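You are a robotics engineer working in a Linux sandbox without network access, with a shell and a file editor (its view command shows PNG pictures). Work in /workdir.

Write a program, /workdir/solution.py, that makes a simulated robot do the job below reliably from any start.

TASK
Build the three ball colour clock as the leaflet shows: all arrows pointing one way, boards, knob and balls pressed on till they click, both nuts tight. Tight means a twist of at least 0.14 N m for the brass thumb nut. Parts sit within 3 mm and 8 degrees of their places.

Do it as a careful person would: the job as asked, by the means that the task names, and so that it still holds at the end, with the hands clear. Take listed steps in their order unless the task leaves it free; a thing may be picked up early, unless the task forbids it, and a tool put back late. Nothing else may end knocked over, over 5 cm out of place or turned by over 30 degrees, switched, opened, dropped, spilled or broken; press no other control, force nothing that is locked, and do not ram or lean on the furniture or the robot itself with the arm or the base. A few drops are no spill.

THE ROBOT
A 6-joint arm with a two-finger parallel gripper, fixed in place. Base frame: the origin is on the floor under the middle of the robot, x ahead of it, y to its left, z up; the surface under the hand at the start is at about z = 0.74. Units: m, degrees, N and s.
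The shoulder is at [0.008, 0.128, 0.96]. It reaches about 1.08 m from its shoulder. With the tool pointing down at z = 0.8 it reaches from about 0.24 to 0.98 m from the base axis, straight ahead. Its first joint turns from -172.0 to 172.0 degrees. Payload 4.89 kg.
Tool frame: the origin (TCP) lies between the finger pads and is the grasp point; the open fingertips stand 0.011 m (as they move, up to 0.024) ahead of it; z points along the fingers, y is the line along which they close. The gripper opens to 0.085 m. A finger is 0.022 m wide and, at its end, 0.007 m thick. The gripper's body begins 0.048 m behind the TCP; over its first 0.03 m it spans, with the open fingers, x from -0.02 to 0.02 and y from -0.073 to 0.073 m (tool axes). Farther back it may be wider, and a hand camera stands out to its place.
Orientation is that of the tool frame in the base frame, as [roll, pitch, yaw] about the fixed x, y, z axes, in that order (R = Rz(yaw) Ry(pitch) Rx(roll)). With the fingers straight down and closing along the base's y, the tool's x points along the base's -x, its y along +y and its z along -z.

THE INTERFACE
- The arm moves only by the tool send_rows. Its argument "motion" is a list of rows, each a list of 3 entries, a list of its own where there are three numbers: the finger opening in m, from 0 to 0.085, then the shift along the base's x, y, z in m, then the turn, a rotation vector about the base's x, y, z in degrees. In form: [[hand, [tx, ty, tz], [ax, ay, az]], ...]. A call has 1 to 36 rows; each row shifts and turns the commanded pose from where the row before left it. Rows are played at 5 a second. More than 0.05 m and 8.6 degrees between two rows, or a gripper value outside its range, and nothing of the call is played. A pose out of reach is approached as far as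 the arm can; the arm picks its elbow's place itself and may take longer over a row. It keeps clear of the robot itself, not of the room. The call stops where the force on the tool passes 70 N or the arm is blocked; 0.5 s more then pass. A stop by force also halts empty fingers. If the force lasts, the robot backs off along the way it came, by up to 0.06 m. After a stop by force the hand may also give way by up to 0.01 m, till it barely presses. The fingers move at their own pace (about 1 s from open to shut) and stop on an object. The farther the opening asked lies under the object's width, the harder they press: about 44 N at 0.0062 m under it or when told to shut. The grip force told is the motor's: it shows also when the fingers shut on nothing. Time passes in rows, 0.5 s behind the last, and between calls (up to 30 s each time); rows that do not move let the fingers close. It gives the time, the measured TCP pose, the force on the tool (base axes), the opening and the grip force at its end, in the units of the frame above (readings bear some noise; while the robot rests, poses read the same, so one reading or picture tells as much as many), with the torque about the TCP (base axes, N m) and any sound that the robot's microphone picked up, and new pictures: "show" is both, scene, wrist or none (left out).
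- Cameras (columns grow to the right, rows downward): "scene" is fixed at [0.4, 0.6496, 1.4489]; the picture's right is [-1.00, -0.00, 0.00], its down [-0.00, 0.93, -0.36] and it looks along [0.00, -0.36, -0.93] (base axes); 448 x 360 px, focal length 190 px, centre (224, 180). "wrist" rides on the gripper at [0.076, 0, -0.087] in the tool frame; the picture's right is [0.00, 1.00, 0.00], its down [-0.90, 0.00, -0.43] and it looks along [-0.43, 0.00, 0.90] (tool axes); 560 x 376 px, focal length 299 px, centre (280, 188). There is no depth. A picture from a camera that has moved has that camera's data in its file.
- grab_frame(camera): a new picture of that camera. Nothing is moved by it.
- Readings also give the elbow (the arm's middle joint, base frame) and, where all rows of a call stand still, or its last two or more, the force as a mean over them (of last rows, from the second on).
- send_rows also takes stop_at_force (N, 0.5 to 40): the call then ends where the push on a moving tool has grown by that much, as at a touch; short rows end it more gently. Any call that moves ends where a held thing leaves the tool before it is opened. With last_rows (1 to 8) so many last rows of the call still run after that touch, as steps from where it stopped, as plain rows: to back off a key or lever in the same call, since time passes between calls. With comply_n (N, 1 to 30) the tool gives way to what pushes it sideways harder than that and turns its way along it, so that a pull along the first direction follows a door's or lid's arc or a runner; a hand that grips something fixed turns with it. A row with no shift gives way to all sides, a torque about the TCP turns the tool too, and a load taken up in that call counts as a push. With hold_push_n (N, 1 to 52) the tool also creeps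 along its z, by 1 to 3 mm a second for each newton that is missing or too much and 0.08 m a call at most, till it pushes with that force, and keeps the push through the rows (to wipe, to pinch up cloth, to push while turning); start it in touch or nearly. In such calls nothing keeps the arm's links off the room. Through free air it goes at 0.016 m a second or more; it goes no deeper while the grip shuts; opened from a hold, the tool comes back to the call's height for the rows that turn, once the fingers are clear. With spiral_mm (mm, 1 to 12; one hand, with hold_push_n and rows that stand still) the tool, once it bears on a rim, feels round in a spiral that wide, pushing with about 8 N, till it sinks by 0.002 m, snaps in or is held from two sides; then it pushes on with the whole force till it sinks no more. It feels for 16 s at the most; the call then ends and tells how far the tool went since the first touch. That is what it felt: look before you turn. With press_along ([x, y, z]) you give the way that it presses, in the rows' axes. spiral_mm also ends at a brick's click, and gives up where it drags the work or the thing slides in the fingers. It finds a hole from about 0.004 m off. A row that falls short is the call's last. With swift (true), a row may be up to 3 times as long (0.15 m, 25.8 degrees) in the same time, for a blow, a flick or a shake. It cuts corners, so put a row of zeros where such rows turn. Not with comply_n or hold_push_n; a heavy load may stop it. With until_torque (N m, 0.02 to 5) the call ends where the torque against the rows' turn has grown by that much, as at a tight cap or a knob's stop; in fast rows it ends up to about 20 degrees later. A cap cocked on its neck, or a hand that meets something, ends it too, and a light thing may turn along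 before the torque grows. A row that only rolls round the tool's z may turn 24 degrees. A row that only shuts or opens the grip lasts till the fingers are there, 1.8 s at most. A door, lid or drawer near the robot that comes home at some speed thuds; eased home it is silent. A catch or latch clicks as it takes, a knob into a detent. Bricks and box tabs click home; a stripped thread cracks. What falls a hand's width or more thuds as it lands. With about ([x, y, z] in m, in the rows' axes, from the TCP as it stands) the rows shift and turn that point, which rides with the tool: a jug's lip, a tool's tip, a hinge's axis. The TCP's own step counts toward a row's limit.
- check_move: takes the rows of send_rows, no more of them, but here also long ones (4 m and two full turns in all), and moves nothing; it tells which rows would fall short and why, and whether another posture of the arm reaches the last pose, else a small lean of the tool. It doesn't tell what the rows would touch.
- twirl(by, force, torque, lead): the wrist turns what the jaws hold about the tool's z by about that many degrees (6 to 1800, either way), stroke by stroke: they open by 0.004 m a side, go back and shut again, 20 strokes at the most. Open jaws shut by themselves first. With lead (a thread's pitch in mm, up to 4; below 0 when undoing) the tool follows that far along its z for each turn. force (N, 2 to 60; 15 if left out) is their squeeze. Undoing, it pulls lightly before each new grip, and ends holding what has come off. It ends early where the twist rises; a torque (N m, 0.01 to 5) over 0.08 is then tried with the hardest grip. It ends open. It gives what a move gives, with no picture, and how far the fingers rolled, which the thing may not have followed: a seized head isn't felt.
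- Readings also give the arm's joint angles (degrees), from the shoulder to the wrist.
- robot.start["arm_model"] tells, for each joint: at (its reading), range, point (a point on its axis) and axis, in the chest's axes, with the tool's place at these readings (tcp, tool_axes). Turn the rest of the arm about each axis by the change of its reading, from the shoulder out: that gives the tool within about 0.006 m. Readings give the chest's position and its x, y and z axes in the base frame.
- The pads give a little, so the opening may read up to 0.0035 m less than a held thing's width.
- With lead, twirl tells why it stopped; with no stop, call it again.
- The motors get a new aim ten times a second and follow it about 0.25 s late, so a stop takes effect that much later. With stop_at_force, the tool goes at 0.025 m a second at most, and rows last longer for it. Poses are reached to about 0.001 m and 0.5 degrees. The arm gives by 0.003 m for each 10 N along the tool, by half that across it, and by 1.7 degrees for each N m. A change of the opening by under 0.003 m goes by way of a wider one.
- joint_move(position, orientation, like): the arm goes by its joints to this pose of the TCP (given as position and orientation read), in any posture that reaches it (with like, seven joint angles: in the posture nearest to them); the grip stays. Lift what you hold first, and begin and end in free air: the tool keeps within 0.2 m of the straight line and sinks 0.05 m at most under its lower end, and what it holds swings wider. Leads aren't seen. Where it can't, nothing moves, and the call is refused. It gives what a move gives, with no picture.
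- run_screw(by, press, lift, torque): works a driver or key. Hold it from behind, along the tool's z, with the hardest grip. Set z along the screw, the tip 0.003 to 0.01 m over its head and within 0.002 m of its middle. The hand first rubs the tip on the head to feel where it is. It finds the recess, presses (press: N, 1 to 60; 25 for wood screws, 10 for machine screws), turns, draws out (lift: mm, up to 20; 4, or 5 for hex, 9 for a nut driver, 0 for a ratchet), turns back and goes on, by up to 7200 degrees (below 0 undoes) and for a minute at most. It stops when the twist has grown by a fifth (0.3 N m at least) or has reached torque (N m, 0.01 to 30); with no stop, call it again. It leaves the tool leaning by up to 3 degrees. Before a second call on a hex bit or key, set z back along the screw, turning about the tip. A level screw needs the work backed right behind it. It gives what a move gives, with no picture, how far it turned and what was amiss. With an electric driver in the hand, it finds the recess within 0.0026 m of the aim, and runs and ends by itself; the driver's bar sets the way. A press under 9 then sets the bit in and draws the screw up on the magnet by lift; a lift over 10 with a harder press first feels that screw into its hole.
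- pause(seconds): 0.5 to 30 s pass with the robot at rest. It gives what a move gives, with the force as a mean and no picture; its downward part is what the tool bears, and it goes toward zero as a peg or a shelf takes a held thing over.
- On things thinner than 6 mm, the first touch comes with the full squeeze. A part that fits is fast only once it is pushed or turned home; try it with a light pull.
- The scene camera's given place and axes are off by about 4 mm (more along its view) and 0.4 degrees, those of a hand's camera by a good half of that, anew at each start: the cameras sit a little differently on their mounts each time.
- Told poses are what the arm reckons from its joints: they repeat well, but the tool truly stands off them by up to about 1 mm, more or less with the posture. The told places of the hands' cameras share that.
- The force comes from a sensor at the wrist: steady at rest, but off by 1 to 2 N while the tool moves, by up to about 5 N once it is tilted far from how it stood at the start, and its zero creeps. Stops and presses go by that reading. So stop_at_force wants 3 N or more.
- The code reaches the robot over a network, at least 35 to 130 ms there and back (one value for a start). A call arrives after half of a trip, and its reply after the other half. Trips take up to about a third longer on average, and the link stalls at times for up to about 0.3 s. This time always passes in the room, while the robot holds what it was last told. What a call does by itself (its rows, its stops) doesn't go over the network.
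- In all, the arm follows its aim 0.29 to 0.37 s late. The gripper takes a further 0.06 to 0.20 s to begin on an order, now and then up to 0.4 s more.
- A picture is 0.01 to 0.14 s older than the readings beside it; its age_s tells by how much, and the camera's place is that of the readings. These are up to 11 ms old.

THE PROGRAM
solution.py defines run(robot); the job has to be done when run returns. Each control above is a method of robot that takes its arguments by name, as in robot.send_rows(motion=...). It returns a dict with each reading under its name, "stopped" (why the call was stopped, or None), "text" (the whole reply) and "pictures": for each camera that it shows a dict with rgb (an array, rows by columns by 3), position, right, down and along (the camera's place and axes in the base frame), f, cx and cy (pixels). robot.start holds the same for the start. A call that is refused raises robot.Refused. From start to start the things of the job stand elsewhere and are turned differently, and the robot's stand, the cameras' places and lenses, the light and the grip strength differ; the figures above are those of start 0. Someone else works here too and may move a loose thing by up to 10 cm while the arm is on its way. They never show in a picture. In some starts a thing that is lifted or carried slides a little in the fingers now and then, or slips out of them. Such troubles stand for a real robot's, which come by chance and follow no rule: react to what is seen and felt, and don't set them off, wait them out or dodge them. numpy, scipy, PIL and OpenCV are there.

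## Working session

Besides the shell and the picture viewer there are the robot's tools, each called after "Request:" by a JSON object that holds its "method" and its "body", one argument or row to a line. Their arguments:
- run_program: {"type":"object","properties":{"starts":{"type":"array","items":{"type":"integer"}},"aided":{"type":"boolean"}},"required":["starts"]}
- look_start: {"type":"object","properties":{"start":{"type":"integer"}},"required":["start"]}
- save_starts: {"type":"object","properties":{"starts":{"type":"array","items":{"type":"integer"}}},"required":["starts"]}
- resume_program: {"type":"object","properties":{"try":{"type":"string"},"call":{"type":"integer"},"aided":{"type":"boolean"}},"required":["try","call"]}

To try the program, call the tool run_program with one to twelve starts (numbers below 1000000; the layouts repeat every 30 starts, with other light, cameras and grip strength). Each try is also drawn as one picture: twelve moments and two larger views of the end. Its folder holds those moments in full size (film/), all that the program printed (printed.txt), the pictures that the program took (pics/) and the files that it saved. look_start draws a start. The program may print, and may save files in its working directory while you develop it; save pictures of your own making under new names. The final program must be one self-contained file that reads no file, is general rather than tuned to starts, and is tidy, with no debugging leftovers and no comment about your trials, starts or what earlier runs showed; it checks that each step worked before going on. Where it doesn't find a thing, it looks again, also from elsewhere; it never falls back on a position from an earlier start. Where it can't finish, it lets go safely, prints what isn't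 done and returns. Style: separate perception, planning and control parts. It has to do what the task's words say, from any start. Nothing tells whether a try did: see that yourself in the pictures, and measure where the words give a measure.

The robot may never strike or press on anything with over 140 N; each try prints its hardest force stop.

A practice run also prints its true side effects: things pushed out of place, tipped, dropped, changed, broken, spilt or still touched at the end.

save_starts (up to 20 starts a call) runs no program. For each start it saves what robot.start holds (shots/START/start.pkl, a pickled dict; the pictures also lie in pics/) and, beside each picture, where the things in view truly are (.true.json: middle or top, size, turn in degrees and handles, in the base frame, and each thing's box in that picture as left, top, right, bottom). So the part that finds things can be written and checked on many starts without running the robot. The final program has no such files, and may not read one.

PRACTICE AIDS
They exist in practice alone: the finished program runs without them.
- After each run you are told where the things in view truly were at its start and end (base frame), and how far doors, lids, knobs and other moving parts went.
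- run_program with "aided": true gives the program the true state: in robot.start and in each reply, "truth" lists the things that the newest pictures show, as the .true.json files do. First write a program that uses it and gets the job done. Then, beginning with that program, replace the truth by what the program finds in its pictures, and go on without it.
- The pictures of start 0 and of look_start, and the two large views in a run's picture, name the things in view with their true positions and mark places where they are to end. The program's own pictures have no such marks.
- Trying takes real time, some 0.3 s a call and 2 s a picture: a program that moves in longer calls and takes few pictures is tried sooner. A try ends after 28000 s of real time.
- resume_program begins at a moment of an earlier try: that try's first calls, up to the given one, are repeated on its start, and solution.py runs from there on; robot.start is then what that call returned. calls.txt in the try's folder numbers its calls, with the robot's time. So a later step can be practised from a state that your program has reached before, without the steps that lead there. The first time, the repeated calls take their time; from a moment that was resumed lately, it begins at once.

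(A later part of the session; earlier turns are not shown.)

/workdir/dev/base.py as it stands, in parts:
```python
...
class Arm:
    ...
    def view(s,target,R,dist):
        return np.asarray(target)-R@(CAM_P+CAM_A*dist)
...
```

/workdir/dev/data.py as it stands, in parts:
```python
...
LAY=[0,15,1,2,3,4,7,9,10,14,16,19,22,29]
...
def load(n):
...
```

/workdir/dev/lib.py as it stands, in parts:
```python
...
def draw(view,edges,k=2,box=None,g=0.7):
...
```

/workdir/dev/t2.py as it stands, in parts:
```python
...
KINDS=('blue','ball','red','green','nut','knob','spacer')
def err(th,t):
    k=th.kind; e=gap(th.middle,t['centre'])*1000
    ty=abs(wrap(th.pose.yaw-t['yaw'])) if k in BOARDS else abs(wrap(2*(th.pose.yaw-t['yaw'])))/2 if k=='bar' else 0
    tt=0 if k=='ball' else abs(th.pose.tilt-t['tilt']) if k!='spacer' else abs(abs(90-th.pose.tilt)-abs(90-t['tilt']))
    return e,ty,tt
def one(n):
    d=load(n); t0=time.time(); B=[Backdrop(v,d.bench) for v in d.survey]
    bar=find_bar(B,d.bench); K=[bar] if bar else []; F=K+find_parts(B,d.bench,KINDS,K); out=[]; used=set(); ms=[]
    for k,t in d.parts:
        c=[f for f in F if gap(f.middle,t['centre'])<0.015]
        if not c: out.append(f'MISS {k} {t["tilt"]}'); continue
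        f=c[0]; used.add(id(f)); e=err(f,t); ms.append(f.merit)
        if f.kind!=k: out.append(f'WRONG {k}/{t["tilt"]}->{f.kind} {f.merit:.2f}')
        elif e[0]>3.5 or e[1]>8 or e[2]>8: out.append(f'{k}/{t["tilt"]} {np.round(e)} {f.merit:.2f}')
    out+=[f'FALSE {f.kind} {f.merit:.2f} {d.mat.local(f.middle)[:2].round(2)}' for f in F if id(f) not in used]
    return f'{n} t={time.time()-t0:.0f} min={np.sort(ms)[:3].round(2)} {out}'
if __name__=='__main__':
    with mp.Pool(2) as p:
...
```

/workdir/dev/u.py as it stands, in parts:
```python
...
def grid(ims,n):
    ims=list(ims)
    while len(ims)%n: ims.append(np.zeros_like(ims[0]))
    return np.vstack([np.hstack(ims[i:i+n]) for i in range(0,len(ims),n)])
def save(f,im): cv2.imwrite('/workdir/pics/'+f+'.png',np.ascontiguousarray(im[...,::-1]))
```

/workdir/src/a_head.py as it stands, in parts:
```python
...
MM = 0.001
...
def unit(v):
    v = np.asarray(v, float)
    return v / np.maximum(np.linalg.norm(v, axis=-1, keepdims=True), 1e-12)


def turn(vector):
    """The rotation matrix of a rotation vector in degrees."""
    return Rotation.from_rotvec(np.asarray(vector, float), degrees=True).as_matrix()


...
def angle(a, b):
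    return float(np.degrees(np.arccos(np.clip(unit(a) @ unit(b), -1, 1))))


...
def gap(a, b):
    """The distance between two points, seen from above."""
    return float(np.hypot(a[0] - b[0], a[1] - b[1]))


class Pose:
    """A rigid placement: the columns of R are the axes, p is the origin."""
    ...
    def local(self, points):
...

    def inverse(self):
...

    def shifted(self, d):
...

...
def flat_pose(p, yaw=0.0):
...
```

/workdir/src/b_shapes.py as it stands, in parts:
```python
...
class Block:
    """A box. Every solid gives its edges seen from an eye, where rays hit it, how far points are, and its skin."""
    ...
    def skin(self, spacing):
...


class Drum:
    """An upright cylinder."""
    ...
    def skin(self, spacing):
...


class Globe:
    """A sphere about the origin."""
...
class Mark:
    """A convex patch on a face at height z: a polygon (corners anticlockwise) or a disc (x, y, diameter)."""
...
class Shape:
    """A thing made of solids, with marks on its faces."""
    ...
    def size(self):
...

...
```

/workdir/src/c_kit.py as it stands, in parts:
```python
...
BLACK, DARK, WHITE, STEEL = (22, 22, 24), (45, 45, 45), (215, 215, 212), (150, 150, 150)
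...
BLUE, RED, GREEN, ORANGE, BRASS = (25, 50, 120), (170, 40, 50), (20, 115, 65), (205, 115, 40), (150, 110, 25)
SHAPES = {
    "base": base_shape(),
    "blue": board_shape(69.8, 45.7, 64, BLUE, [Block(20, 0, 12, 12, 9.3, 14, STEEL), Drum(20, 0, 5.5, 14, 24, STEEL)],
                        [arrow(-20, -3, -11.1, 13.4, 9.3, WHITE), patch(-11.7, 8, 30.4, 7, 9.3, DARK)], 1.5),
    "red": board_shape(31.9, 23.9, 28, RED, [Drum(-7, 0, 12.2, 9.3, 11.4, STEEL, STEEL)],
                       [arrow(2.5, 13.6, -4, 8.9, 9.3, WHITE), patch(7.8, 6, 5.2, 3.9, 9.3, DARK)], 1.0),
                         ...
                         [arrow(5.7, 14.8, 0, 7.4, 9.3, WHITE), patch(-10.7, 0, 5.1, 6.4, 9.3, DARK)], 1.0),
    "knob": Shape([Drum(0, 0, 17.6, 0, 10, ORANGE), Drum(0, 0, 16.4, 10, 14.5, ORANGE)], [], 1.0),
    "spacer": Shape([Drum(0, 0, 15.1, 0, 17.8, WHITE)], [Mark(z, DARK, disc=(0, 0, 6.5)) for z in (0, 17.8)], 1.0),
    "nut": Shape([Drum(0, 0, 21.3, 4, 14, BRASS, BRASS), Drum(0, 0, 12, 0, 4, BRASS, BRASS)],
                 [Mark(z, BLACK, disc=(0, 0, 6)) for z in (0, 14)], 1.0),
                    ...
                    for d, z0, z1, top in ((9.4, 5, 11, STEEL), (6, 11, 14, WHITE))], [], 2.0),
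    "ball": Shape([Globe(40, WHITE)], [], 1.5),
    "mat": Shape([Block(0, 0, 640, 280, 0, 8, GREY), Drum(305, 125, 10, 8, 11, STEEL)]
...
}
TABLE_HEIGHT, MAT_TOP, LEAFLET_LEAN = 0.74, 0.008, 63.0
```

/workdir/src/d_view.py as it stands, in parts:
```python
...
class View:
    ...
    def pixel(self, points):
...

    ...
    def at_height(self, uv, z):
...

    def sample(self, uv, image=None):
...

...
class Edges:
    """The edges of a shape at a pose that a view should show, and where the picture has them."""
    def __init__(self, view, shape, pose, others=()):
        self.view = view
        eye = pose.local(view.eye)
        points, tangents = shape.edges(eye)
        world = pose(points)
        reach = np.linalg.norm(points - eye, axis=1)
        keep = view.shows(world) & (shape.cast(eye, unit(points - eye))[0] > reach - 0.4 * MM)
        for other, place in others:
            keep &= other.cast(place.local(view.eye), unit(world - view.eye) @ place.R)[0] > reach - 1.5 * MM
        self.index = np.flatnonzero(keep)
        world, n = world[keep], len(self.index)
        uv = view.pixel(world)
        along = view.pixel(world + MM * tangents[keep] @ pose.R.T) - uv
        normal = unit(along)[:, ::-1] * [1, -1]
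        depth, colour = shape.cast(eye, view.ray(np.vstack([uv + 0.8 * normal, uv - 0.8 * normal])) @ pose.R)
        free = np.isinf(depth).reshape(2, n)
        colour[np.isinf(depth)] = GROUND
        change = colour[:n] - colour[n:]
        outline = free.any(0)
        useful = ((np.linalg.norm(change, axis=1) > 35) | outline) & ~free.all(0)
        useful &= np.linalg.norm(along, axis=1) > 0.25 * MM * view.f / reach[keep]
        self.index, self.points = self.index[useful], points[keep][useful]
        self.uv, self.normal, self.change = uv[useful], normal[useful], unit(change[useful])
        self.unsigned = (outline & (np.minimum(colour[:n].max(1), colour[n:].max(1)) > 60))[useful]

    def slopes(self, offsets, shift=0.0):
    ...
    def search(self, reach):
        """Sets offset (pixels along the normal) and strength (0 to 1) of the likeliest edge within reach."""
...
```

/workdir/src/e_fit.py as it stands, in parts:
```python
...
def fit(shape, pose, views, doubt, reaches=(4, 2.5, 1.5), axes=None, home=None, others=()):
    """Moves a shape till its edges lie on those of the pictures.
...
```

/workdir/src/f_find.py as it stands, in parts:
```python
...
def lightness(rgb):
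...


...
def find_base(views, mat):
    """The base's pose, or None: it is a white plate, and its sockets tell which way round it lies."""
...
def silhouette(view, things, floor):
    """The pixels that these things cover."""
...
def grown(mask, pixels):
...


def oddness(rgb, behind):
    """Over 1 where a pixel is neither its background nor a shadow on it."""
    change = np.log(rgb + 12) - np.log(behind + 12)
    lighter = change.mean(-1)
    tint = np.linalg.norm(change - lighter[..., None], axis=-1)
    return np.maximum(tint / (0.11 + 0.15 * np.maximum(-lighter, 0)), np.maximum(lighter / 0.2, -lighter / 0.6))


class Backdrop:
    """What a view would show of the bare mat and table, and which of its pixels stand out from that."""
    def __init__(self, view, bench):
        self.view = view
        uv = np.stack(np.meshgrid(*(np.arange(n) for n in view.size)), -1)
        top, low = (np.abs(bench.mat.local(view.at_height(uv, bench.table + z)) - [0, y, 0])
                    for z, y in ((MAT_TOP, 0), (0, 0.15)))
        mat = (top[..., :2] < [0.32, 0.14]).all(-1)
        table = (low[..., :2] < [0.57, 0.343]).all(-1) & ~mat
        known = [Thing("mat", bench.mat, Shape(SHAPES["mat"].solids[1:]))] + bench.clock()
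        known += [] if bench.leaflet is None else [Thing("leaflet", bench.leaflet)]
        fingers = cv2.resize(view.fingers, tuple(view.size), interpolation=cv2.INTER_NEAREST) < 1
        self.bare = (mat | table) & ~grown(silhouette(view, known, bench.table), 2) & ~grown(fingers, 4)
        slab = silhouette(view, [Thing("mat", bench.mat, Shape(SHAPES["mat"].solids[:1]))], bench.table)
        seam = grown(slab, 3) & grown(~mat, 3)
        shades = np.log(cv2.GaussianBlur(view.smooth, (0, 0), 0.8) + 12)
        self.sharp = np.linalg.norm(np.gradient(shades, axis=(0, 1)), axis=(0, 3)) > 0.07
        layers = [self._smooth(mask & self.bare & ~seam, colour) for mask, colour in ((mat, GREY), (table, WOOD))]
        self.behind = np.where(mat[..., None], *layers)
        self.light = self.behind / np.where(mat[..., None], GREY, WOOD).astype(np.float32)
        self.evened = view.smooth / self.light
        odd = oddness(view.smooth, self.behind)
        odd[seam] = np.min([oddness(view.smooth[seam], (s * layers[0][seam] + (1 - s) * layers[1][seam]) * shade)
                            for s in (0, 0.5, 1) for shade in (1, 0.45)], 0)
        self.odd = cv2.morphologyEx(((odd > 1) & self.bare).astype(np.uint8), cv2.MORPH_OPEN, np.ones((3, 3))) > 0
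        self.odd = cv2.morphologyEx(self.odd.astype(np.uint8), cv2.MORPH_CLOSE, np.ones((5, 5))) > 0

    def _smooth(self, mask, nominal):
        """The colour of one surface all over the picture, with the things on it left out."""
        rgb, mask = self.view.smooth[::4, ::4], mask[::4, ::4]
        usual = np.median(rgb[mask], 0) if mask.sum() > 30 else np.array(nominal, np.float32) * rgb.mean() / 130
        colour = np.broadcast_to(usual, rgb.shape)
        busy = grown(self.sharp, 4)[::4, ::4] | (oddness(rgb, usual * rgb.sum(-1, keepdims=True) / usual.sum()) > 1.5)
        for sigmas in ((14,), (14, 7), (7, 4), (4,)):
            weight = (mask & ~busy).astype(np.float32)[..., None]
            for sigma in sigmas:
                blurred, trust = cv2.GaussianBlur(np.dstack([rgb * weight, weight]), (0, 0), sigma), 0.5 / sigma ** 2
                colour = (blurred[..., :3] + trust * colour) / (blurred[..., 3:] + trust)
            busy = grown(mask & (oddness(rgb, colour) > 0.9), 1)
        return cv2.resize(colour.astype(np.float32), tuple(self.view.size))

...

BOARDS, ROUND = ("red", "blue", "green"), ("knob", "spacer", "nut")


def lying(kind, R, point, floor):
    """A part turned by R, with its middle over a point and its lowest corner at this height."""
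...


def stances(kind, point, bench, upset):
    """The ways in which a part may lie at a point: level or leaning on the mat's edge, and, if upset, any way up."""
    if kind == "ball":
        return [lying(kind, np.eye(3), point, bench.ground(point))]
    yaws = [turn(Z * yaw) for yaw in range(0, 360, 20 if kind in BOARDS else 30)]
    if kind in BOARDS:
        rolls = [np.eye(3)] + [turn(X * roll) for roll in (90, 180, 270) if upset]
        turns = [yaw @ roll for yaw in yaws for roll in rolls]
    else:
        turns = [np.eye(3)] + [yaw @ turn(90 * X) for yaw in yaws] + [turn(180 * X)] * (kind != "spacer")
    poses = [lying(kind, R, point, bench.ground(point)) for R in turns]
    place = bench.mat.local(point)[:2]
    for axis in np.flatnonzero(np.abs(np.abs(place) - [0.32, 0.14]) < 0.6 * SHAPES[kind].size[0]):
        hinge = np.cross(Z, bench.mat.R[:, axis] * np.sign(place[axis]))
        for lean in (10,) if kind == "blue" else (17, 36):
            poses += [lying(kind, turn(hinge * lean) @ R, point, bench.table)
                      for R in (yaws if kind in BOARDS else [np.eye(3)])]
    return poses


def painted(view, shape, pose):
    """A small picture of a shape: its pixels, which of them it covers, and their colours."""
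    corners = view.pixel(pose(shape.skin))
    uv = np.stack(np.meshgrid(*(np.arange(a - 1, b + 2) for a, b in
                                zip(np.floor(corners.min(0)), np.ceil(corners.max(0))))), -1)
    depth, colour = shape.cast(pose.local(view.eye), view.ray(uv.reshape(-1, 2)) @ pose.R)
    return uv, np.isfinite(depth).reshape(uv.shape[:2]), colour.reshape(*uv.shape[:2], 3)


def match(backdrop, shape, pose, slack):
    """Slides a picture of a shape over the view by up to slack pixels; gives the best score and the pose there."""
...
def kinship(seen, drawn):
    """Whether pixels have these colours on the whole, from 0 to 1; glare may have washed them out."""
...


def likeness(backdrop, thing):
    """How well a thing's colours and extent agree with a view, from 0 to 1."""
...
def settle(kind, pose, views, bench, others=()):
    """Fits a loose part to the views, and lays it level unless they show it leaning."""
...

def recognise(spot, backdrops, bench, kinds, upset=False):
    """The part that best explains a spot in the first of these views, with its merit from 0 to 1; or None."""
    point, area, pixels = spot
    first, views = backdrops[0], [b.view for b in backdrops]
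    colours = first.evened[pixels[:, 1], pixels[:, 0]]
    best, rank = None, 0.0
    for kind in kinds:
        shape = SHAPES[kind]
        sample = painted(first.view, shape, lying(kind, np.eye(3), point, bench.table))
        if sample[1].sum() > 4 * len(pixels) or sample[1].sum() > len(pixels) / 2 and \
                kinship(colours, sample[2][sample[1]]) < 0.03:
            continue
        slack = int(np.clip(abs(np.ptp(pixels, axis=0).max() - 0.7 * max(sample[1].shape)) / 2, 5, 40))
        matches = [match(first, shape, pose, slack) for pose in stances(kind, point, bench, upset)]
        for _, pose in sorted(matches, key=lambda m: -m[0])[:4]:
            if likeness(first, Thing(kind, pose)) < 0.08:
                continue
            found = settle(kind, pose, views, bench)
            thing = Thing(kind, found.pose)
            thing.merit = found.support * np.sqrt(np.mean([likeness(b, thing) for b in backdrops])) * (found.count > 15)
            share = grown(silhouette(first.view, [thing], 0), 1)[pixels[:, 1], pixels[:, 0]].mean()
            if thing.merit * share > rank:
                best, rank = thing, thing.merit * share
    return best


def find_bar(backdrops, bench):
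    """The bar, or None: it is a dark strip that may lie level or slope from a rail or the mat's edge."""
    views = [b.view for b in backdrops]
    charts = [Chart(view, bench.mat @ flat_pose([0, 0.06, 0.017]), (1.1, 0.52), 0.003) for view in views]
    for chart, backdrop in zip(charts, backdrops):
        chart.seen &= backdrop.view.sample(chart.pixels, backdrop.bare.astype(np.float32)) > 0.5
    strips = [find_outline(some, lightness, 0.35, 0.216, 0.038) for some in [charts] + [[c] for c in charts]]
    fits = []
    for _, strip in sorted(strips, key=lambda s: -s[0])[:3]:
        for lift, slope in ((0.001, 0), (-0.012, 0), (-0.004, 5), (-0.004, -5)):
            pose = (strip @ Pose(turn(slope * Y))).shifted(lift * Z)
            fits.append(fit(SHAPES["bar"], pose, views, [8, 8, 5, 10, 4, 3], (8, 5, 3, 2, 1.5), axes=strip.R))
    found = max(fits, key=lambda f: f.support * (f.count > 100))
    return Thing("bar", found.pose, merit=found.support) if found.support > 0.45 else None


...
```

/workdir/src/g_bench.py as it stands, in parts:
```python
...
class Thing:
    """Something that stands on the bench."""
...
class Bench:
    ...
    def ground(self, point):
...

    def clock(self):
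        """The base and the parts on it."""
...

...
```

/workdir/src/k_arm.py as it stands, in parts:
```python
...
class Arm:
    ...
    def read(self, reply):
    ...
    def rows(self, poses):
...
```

```bash
cd /workdir
cat >> src/f_find.py <<'E'
def examine(backdrops, bench, point, kinds, known=(), upset=False):
    """The part at a point, recognised from each of these close views in turn; or None."""
    found = []
    for backdrop in backdrops:
        aim = backdrop.view.pixel(point)
        spots = [s for s in backdrop.spots(known, bench.table) if np.linalg.norm(s[2] - aim, axis=1).min() < 12]
        if spots:
            found.append(recognise(spots[0], [backdrop] + [b for b in backdrops if b is not backdrop], bench, kinds, upset))
    return max((t for t in found if t), key=lambda t: t.merit * t.shape.size[0] ** 0.25, default=None)


E
cd dev; cat > t3.py <<'E'
from t2 import *
def one(n):
    d=load(n); t0=time.time(); out=[]; ims=[]; st=[]
    for tag in dict.fromkeys(v.tag for v in d.views if '.' in v.tag):
        V=[v for v in d.views if v.tag==tag]; k=tag.split('.')[0]; aim=V[0].at_height(V[0].centre+[0,-0.17*299],0.755)
        c=[t for kk,t in V[0].truth if kk==k and gap(t['centre'],aim)<0.02]
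        if not c or not any(kk==k and gap(t['centre'],c[0]['centre'])<0.003 for kk,t in V[-1].truth): continue
        t=c[0]; B=[Backdrop(v,d.bench) for v in V]
        f=find_bar(B,d.bench) if k=='bar' else examine(B,d.bench,np.array(t['centre']),KINDS); msg=None
        if not f: msg=f'MISS {k}/{t["tilt"]}'
        else:
            e=err(f,t); st.append((k,f.merit,*e))
            if f.kind!=k: msg=f'WRONG {k}/{t["tilt"]}->{f.kind} {f.merit:.2f}'
            elif e[0]>2.6 or e[1]>3 or e[2]>4 or f.merit<0.5: msg=f'{k}/{t["tilt"]} {np.round(e)} {f.merit:.2f}'
        if msg:
            out.append(msg); r=70 if k in('blue','ball') else 160 if k=='bar' else 42
            im=np.vstack([cv2.resize(draw(v,[Edges(v,f.shape,f.pose).search(1.5)] if f else [],3,(v.pixel(np.array(t['centre'])),r)),(200,200),interpolation=cv2.INTER_AREA) for v in (V*2)[:2]]); cv2.putText(im,f'{n} {msg}',(2,12),0,0.38,(255,255,0)); ims.append(im)
    return f'{n} t={time.time()-t0:.0f} {out}',ims,st
if __name__=='__main__':
    I=[];S=[]
    with mp.Pool(2) as p:
        for r,ims,st in p.imap(one,[int(a) for a in sys.argv[1:]] or LAY): print(r,flush=True); I+=ims; S+=st
    for k in KINDS+('bar',):
        a=np.array([s[1:] for s in S if s[0]==k]); print(k,len(a),'merit',np.percentile(a[:,0],[0,20,50]).round(2),'err med',np.median(a[:,1:],0).round(1))
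    if I: save('a',grid(I[:27],9))
E
rm -f ../pics/a.png; export OMP_NUM_THREADS=1 OPENBLAS_NUM_THREADS=1; python t3.py
```

```text
0 t=57 ['knob/0 [  1.   0. 176.] 0.66', 'MISS bar/0']
15 t=52 ['knob/0 [  0.   0. 175.] 0.67']
1 t=52 ['knob/0 [  1.   0. 174.] 0.69']
2 t=49 ['knob/0 [  0.   0. 176.] 0.71', 'MISS ball/0']
3 t=46 ['knob/0 [  1.   0. 177.] 0.61', 'MISS ball/0']
4 t=57 ['knob/0 [  1.   0. 175.] 0.75', 'WRONG green/0->red 0.23', 'ball/38 [1. 0. 0.] 0.50']
7 t=53 ['knob/0 [  1.   0. 176.] 0.56', 'ball/0 [1. 0. 0.] 0.47']
9 t=50 ['knob/0 [  0.   0. 176.] 0.68']
10 t=54 ['knob/0 [  1.   0. 175.] 0.74']
14 t=62 ['nut/47 [ 2.  0. 50.] 0.60', 'WRONG knob/89->nut 0.49']
16 t=51 ['knob/0 [  1.   0. 176.] 0.66']
19 t=51 ['knob/0 [  0.   0. 177.] 0.70']
22 t=42 ['knob/0 [  1.   0. 176.] 0.61']
29 t=49 ['spacer/90 [0. 0. 6.] 0.43', 'knob/0 [  1.   0. 176.] 0.67']
blue 13 merit [0.69 0.75 0.77] err med [0.6 0.3 0. ]
ball 40 merit [0.47 0.58 0.65] err med [0.7 0.  0. ]
red 14 merit [0.68 0.78 0.82] err med [0.6 0.2 0. ]
green 40 merit [0.23 0.65 0.69] err med [0.7 0.3 0. ]
nut 28 merit [0.6  0.7  0.78] err med [0.5 0.  0. ]
knob 14 merit [0.49 0.61 0.67] err med [  0.6   0.  175.7]
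spacer 28 merit [0.43 0.66 0.7 ] err med [0.5 0.  0. ]
bar 13 merit [0.63 0.66 0.73] err med [0.3 0.1 0.6]
```

View /workdir/pics/a.png

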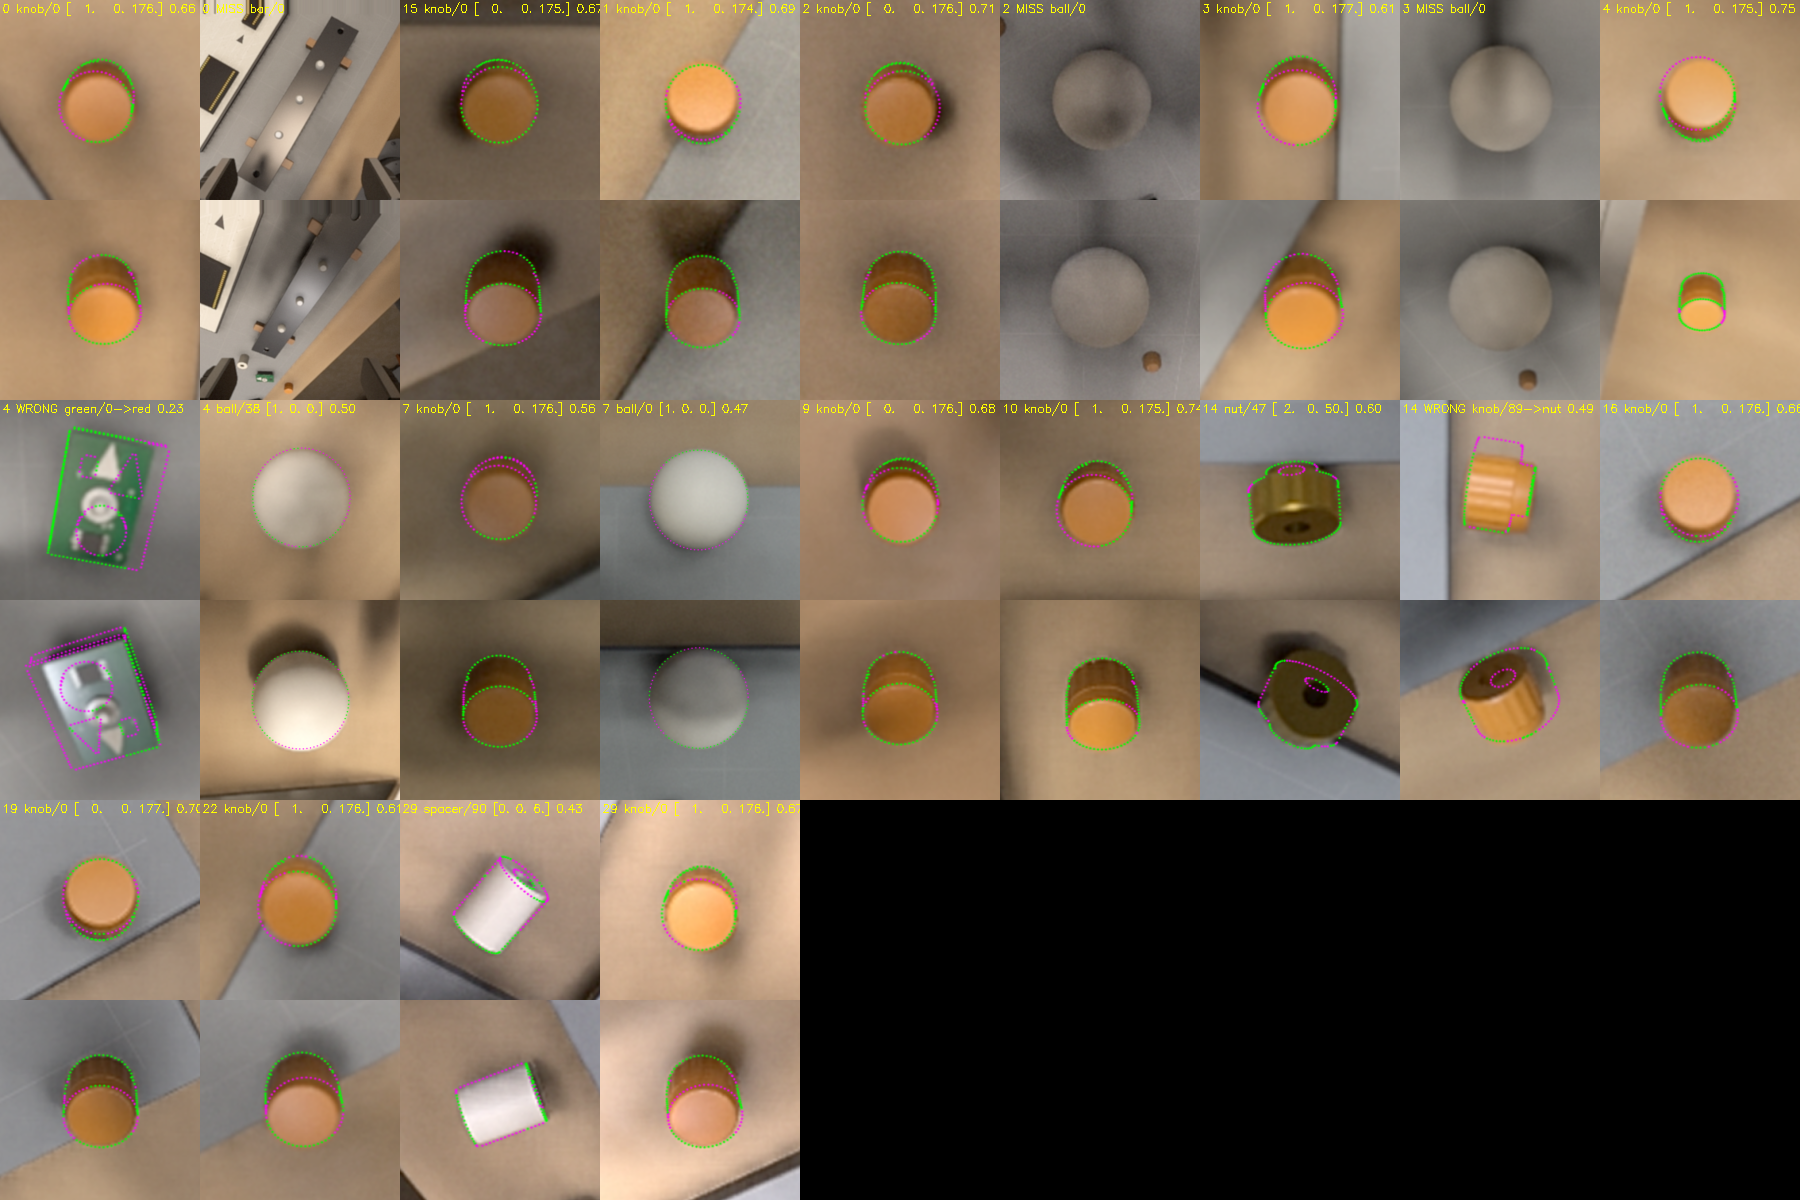

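```bash
cd /workdir && python - <<'E'
s=open('src/d_view.py').read()
s=s.replace('''        self.unsigned = (outline & (np.minimum(colour[:n].max(1), colour[n:].max(1)) > 60))[useful]
''','''        shading = (unit(colour[:n]) * unit(colour[n:])).sum(1) > 0.9999
        self.unsigned = ((outline | shading & (pose.tilt > 25)) & (colour.max(1).reshape(2, n).min(0) > 60))[useful]
''')
open('src/d_view.py','w').write(s)
s=open('src/c_kit.py').read()
s=s.replace("Drum(0, 0, 16.4, 10, 14.5, ORANGE)], [], 1.0),","Drum(0, 0, 16.4, 10, 14.5, ORANGE)],\n                  [Mark(0, BLACK, disc=(0, 0, 6.5))], 1.0),")
s=s.replace("Drum(0, 0, 21.3, 4, 14, BRASS, BRASS), Drum(0, 0, 12, 0, 4, BRASS, BRASS)","Drum(0, 0, 21.3, 4, 14, BRASS), Drum(0, 0, 12, 0, 4, BRASS)")
open('src/c_kit.py','w').write(s)
E
cd dev; cat > t4.py <<'E'
from t2 import *
from scipy.optimize import minimize
S={k:[] for k in('knob','nut','spacer','ball')}; ims=[]
for n in LAY:
    d=load(n)
    for tag in dict.fromkeys(v.tag for v in d.views if '.' in v.tag):
        V=[v for v in d.views if v.tag==tag]; k=tag.split('.')[0]; aim=V[0].at_height(V[0].centre+[0,-0.17*299],0.755)
        c=[t for kk,t in V[0].truth if kk==k and gap(t['centre'],aim)<0.02]
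        if not c or k not in S: continue
        t=c[0]
        if k=='ball' and t['tilt']>45:
            ims.append(np.vstack([cv2.resize(cv2.getRectSubPix(gam(v.rgb,0.8),(90,90),tuple(map(float,v.pixel(np.array(t['centre']))))),(200,200),interpolation=cv2.INTER_CUBIC) for v in V])); cv2.putText(ims[-1],f"{n} {t['tilt']}",(2,12),0,0.4,(255,255,0))
        if t['tilt']==0 or k=='ball': S[k].append((V,flat_pose(t['centre'][:2]+[t['centre'][2] if k=='ball' else d.bench.ground(np.array(t['centre']))]))) 
save('a',np.hstack(ims))
mk={'knob':(lambda p:Shape([Drum(0,0,p[0],0,p[1],ORANGE),Drum(0,0,p[2],p[1],p[3],ORANGE)],[],1.0),[17.6,10,16.4,14.5]),
'nut':(lambda p:Shape([Drum(0,0,p[0],p[1],p[2],BRASS),Drum(0,0,12,0,p[1],BRASS)],[Mark(p[2],BLACK,disc=(0,0,p[3]))],1.0),[21.3,4,14,6]),
'spacer':(lambda p:Shape([Drum(0,0,p[0],0,p[1],WHITE)],[Mark(p[1],DARK,disc=(0,0,p[2]))],1.0),[15.1,17.8,6.5]),
'ball':(lambda p:Shape([Globe(p[0],WHITE)],[],1.5),[40])}
for k,(f,p) in mk.items():
    def sc(p): sh=f(p); return np.mean([fit(sh,P,V,[3,3,0.3 if k!='ball' else 2,.05,.05,.05],(3,1.5)).support for V,P in S[k][:14]])
    p=np.array(p,float); b=sc(p); print(k,p,round(b,3))
    for st in(0.6,0.6,0.3,0.15):
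        for i in range(len(p)):
            for sg in(1,-1):
                q=p.copy(); q[i]+=sg*st; v=sc(q)
                if v>b+0.002: p,b=q,v; break
    print('  ->',p,round(b,3))
E
rm -f ../pics/a.png; export OMP_NUM_THREADS=1 OPENBLAS_NUM_THREADS=1; python t4.py
```

```text
knob [17.6 10.  16.4 14.5] 0.592
  -> [17.15 10.   16.4  14.5 ] 0.762
nut [21.3  4.  14.   6. ] 0.797
  -> [21.   4.3 14.   6. ] 0.819
spacer [15.1 17.8  6.5] 0.809
  -> [15.1  17.8   6.35] 0.811
ball [40.] 0.724
  -> [39.7] 0.758
```

View /workdir/pics/a.png

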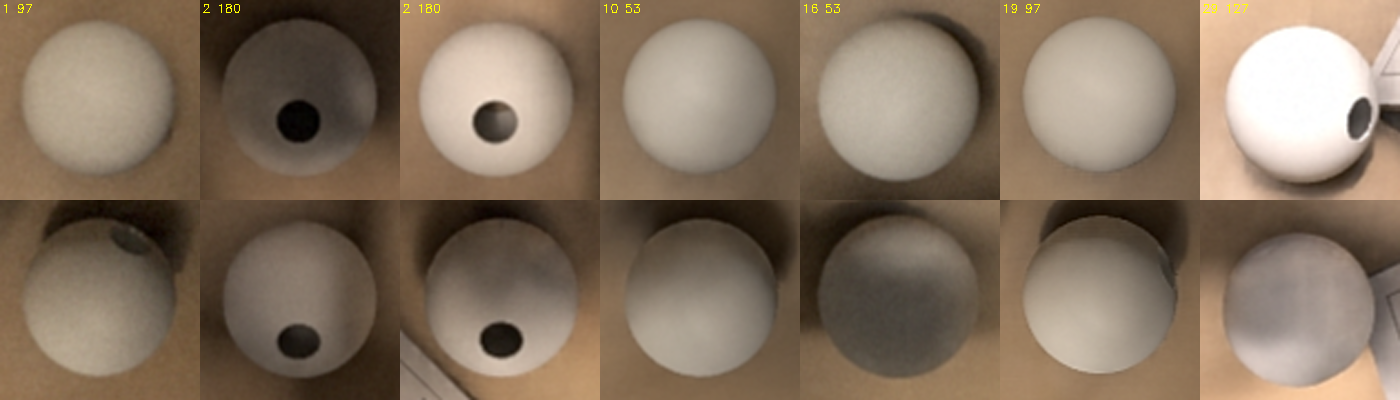

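```bash
cd /workdir
python - <<'E'
s=open('src/c_kit.py').read()
s=s.replace("Drum(0, 0, 17.6, 0, 10, ORANGE)","Drum(0, 0, 17.2, 0, 10, ORANGE)").replace("Drum(0, 0, 21.3, 4, 14, BRASS), Drum(0, 0, 12, 0, 4, BRASS)","Drum(0, 0, 21.1, 4.2, 14, BRASS), Drum(0, 0, 12, 0, 4.2, BRASS)").replace("Globe(40,","Globe(39.7,")
s=s.replace("TABLE_HEIGHT, MAT_TOP",'BOARDS, ROUND = ("red", "blue", "green"), ("knob", "spacer", "nut")\nSMALL = BOARDS + ROUND + ("ball",)\nTABLE_HEIGHT, MAT_TOP')
s=s.rstrip('\n')+'''


class Step:
    """A part's seat on its host, how far over the seat it first meets the host, and whether it clicks home."""

    def __init__(self, name, kind, host, seat, entry, clicks):
        self.name, self.kind, self.host, self.clicks = name, kind, host, clicks
        self.seat, self.entry = flat_pose(np.array(seat) * MM), entry * MM


SIDES = (("left", -1), ("right", 1))
ROW = (("left", -46), ("middle", 0), ("right", 46))
LEAFLET = ([Step("red board", "red", "base", (60, -32, 10), 7, True),
            Step("blue board", "blue", "base", (-35, -32, 10), 7, True)]
           + [Step(name + " green board", "green", "base", (x, 30, 10), 7, True) for name, x in ROW]
           + [Step("knob", "knob", "blue", (20, 0, 14.5), 9.5, True)]
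           + [Step(name + " spacer", "spacer", "base", (96 * side, 30, 10), 33, False) for name, side in SIDES]
           + [Step("bar", "bar", "base", (0, 30, 28), 15, False)]
           + [Step(name + " nut", "nut", "base", (96 * side, 30, 33), 10, False) for name, side in SIDES]
           + [Step(name + " ball", "ball", "bar", (x, 0, 24.5), 9.5, True) for name, x in ROW])


'''
open('src/c_kit.py','w').write(s)

s=open('src/b_shapes.py').read()
s+='''class Group:
    """Things that are fixed together, seen as one shape."""

    def __init__(self, things):
        self.things = things

    def edges(self, eye):
        found = [(t.pose, *t.shape.edges(t.pose.local(eye))) for t in self.things]
        return np.vstack([pose(p) for pose, p, _ in found]), np.vstack([along @ pose.R.T for pose, _, along in found])

    def cast(self, eye, rays):
        depth, colour = map(np.array, zip(*(t.shape.cast(t.pose.local(eye), rays @ t.pose.R) for t in self.things)))
        return depth.min(0), colour[depth.argmin(0), np.arange(len(rays))]


'''
open('src/b_shapes.py','w').write(s)

s=open('src/d_view.py').read()
s=s.replace('''        for other, place in others:
            keep &= other.cast(place.local(view.eye), unit(world - view.eye) @ place.R)[0] > reach - 1.5 * MM
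''','''        if others:
            keep &= Group(others).cast(view.eye, unit(world - view.eye))[0] > reach - 1.5 * MM
''')
open('src/d_view.py','w').write(s)

s=open('src/f_find.py').read()
s=s.replace('BOARDS, ROUND = ("red", "blue", "green"), ("knob", "spacer", "nut")\n\n\n','')
s=s.replace('''def oddness(rgb, behind):''','''def oddness(rgb, behind, grain=0.11):''').replace("tint / (0.11 + 0.15","tint / (grain + 0.15")
s=s.replace("odd = oddness(view.smooth, self.behind)\n","odd = oddness(view.smooth, self.behind, np.where(mat, 0.075, 0.11))\n")
i=s.index('def stances('); j=s.index('def painted(')
s=s[:i]+'''def stances(kind, point, bench, upset):
    """Families of ways in which a part may lie at a point: level, leaning on the mat's edge, or upset."""
    floor = bench.ground(point)
    if kind == "ball":
        return [[lying(kind, np.eye(3), point, floor)]]
    yaws = [turn(Z * yaw) for yaw in range(0, 360, 20 if kind in BOARDS else 30)]
    upright = yaws if kind in BOARDS else [np.eye(3)]
    families = [upright]
    if kind in ROUND or upset:
        families += [[yaw @ turn(roll * X) for yaw in yaws for roll in ((90, 270) if kind in BOARDS else (90,))]]
        families += [[R @ turn(180 * X) for R in upright]] * (kind != "spacer")
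    poses = [[lying(kind, R, point, floor) for R in family] for family in families]
    place = bench.mat.local(point)[:2]
    for axis in np.flatnonzero(np.abs(np.abs(place) - [0.32, 0.14]) < 0.6 * SHAPES[kind].size[0]):
        hinge = np.cross(Z, bench.mat.R[:, axis] * np.sign(place[axis]))
        for lean in (10,) if kind == "blue" else (17, 36) if kind in BOARDS else (20, 48):
            poses.append([lying(kind, turn(hinge * lean) @ R, point, bench.table) for R in upright])
    return poses


'''+s[j:]
i=s.index('def recognise('); j=s.index('def find_bar(')
s=s[:i]+'''def judge(kind, pose, backdrops, bench):
    """A part fitted from this first guess, with its merit from 0 to 1."""
    found = settle(kind, pose, [b.view for b in backdrops], bench, bench.clock())
    thing = Thing(kind, found.pose)
    thing.merit = found.support * np.sqrt(np.mean([likeness(b, thing) for b in backdrops])) * (found.count > 15)
    return thing


def recognise(spot, backdrops, bench, kinds, upset=False):
    """The part that best explains a spot in the first of these views; or None."""
    point, _, pixels = spot
    first, found = backdrops[0], []
    colours = first.evened[pixels[:, 1], pixels[:, 0]]
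    for kind in kinds:
        _, covered, colour = painted(first.view, SHAPES[kind], lying(kind, np.eye(3), point, bench.table))
        share = covered.sum() / len(pixels)
        if share > 5 or share > 0.5 and kinship(colours, colour[covered]) < 0.02:
            continue
        slack = int(np.clip(abs(np.ptp(pixels, axis=0).max() - 0.7 * max(covered.shape)) / 2, 6, 40))
        for family in stances(kind, point, bench, upset):
            matches = sorted((match(first, SHAPES[kind], pose, slack) for pose in family), key=lambda m: -m[0])
            found += [judge(kind, pose, backdrops, bench) for _, pose in matches[:2]
                      if likeness(first, Thing(kind, pose)) > 0.06]

    def rank(thing):
        explained = grown(silhouette(first.view, [thing], 0), 1)[pixels[:, 1], pixels[:, 0]].mean()
        return thing.merit * explained * usual(thing)
    return max(found, key=rank, default=None)


def usual(thing):
    """Parts mostly stand upright: a weight in favour of that."""
    return 1.0 if thing.pose.tilt < 3 else 0.92


'''+s[j:]
s=s.replace("        usual = np.median(rgb[mask]","        typical = np.median(rgb[mask]").replace("np.broadcast_to(usual, rgb.shape)","np.broadcast_to(typical, rgb.shape)").replace("oddness(rgb, usual * rgb.sum(-1, keepdims=True) / usual.sum())","oddness(rgb, typical * rgb.sum(-1, keepdims=True) / typical.sum())")
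i=s.index('def examine(')
s=s[:i]+'''def examine(backdrops, bench, guess, known=(), upset=False):
    """The part that lies where one was thought to be, recognised afresh in each of these close views."""
    found = [judge(guess.kind, guess.pose, backdrops, bench)]
    if guess.kind == "bar":
        found = [Thing("bar", f.pose, merit=f.support) for f in [settle("bar", guess.pose, [b.view for b in backdrops], bench)]]
        return found[0] if found[0].merit > 0.6 else max(found + [find_bar(backdrops, bench) or found[0]], key=lambda t: t.merit)
    for backdrop in backdrops:
        aim = backdrop.view.pixel(guess.middle)
        spots = [s for s in backdrop.spots(known, bench.table) if np.linalg.norm(s[2] - aim, axis=1).min() < 12]
        if spots and max(t.merit for t in found) < 0.72:
            in_turn = [backdrop] + [b for b in backdrops if b is not backdrop]
            found += filter(None, [recognise(spots[0], in_turn, bench, SMALL, upset)])
    best = max(found, key=lambda t: t.merit * usual(t) * t.shape.size[0] ** 0.25)
    if best.kind in BOARDS:
        reverse = judge(best.kind, best.pose @ flat_pose([0, 0, 0], 180), backdrops, bench)
        best = max(best, reverse, key=lambda t: t.merit)
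    return best


def find_hole(views, centre):
    """The direction of a ball's hole, a dark disc, from its centre; None if no view shows it."""
    radius, best, found = SHAPES["ball"].solids[0].radius, 0.2, None
    holes = unit(Block(0, 0, 30, 30, -15, 15).skin(0.0008))
    u = unit(np.cross(holes, [0.31, 0.83, 0.07]))[:, None]
    a = np.radians(np.arange(0, 360, 30))[:, None]
    around = np.cos(a) * u + np.sin(a) * np.cross(holes[:, None], u)
    for view in views:
        toward = unit(view.eye - centre)
        near = holes @ toward > np.cos(np.radians(66))
        rings = [holes[near, None] * np.cos(r) + around[near] * np.sin(r) for r in np.radians([6, 12, 20.5])]
        shade = [lightness(view.sample(view.pixel(centre + radius * ring_))) for ring_ in rings]
        rim = np.where(rings[2] @ toward > 0.3, shade[2] - shade[1], np.nan)
        contrast = np.minimum(np.nanpercentile(rim, 20, axis=1), np.median(shade[2], 1) - shade[0].mean(1))
        if contrast.max() > best:
            best, found = contrast.max(), holes[near][contrast.argmax()]
    return found


def find_held(view, held):
    """How a part really sits in the fingers, which centre it but may let it slide; with the picture's support."""
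    fits = []
    for x, z in ((0, 0), (0, 4), (0, -3), (4, 0), (-4, 0), (0, 8)):
        pose = view.tool @ held.pose.shifted(np.array([x, 0, z]) * MM)
        spin = 1e-3 if held.kind == "ball" else 1
        fits.append(fit(held.shape, pose, [view], [1.5, 0.4, 0.8, spin, 3 * spin, 1.5 * spin], (5, 3, 2, 1.5),
                        axes=view.tool.R))
        if fits[0].support > 0.55:
            break
    best = max(fits, key=lambda f: f.support + 0.06 * (f is fits[0]))
    return view.tool.inverse() @ best.pose, best.support


def track_base(views, bench, doubt, others=()):
    """Fits the base, with the parts on it, to new views."""
    whole = Group([Thing("base", Pose())] + bench.fitted)
    reaches = (4, 2.5, 1.5) if doubt < 2 else (12, 8, 4, 2.5, 1.5)
    return fit(whole, bench.base, views, [doubt, doubt, 0.1 * doubt, 0.05 * doubt, 0.05 * doubt, doubt / 2], reaches,
               others=others)


'''
open('src/f_find.py','w').write(s)
E
cd dev; python - <<'E'
s=open('t3.py').read()
s=s.replace("f=find_bar(B,d.bench) if k=='bar' else examine(B,d.bench,np.array(t['centre']),KINDS); msg=None",
"g=Thing(k,lying(k,turn(Z*(t['yaw']+(2 if k=='bar' else 40))),np.array(t['centre'])+[0.002,0.002,0],t['foot_top_z'][0])); f=examine(B,d.bench,g); msg=None\n        if k=='ball':\n            h=find_hole(V,f.pose.p)\n            if h is not None or t['tilt']>60: out.append(('hole',t['tilt'],None if h is None else round(angle(h,-Z))))")
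open('t3.py','w').write(s)
E
rm -f ../pics/a.png; export OMP_NUM_THREADS=1 OPENBLAS_NUM_THREADS=1; python t3.py 2>&1 | grep -v Warn
```

```text
0 t=45 ['bar/0 [0. 0. 0.] 0.49']
15 t=47 []
1 t=52 [('hole', 97, 97)]
2 t=34 [('hole', 180, 180), ('hole', 180, 180)]
3 t=35 []
4 t=50 ['green/0 [ 3. 14.  3.] 0.26']
7 t=39 []
9 t=35 []
10 t=30 ['bar/17 [1. 0. 9.] 0.66']
14 t=63 ['nut/47 [ 3.  0. 42.] 0.44', 'knob/89 [2. 0. 1.] 0.50', 'ball/0 [2. 0. 0.] 0.50']
16 t=56 ['WRONG nut/90->knob 0.46']
19 t=46 ['nut/90 [ 2.  0. 86.] 0.36', ('hole', 97, None)]
22 t=37 []
29 t=34 ['spacer/90 [2. 0. 9.] 0.46', ('hole', 127, 130)]
blue 13 merit [0.69 0.75 0.77] err med [0.6 0.3 0. ]
ball 42 merit [0.5  0.61 0.68] err med [0.6 0.  0. ]
red 14 merit [0.68 0.78 0.82] err med [0.6 0.2 0. ]
green 40 merit [0.26 0.66 0.69] err med [0.7 0.3 0. ]
nut 28 merit [0.36 0.69 0.77] err med [0.5 0.  0. ]
knob 14 merit [0.5  0.73 0.77] err med [0.6 0.  0. ]
spacer 28 merit [0.46 0.67 0.71] err med [0.5 0.  0. ]
bar 14 merit [0.49 0.64 0.7 ] err med [0.4 0.1 0.6]
```

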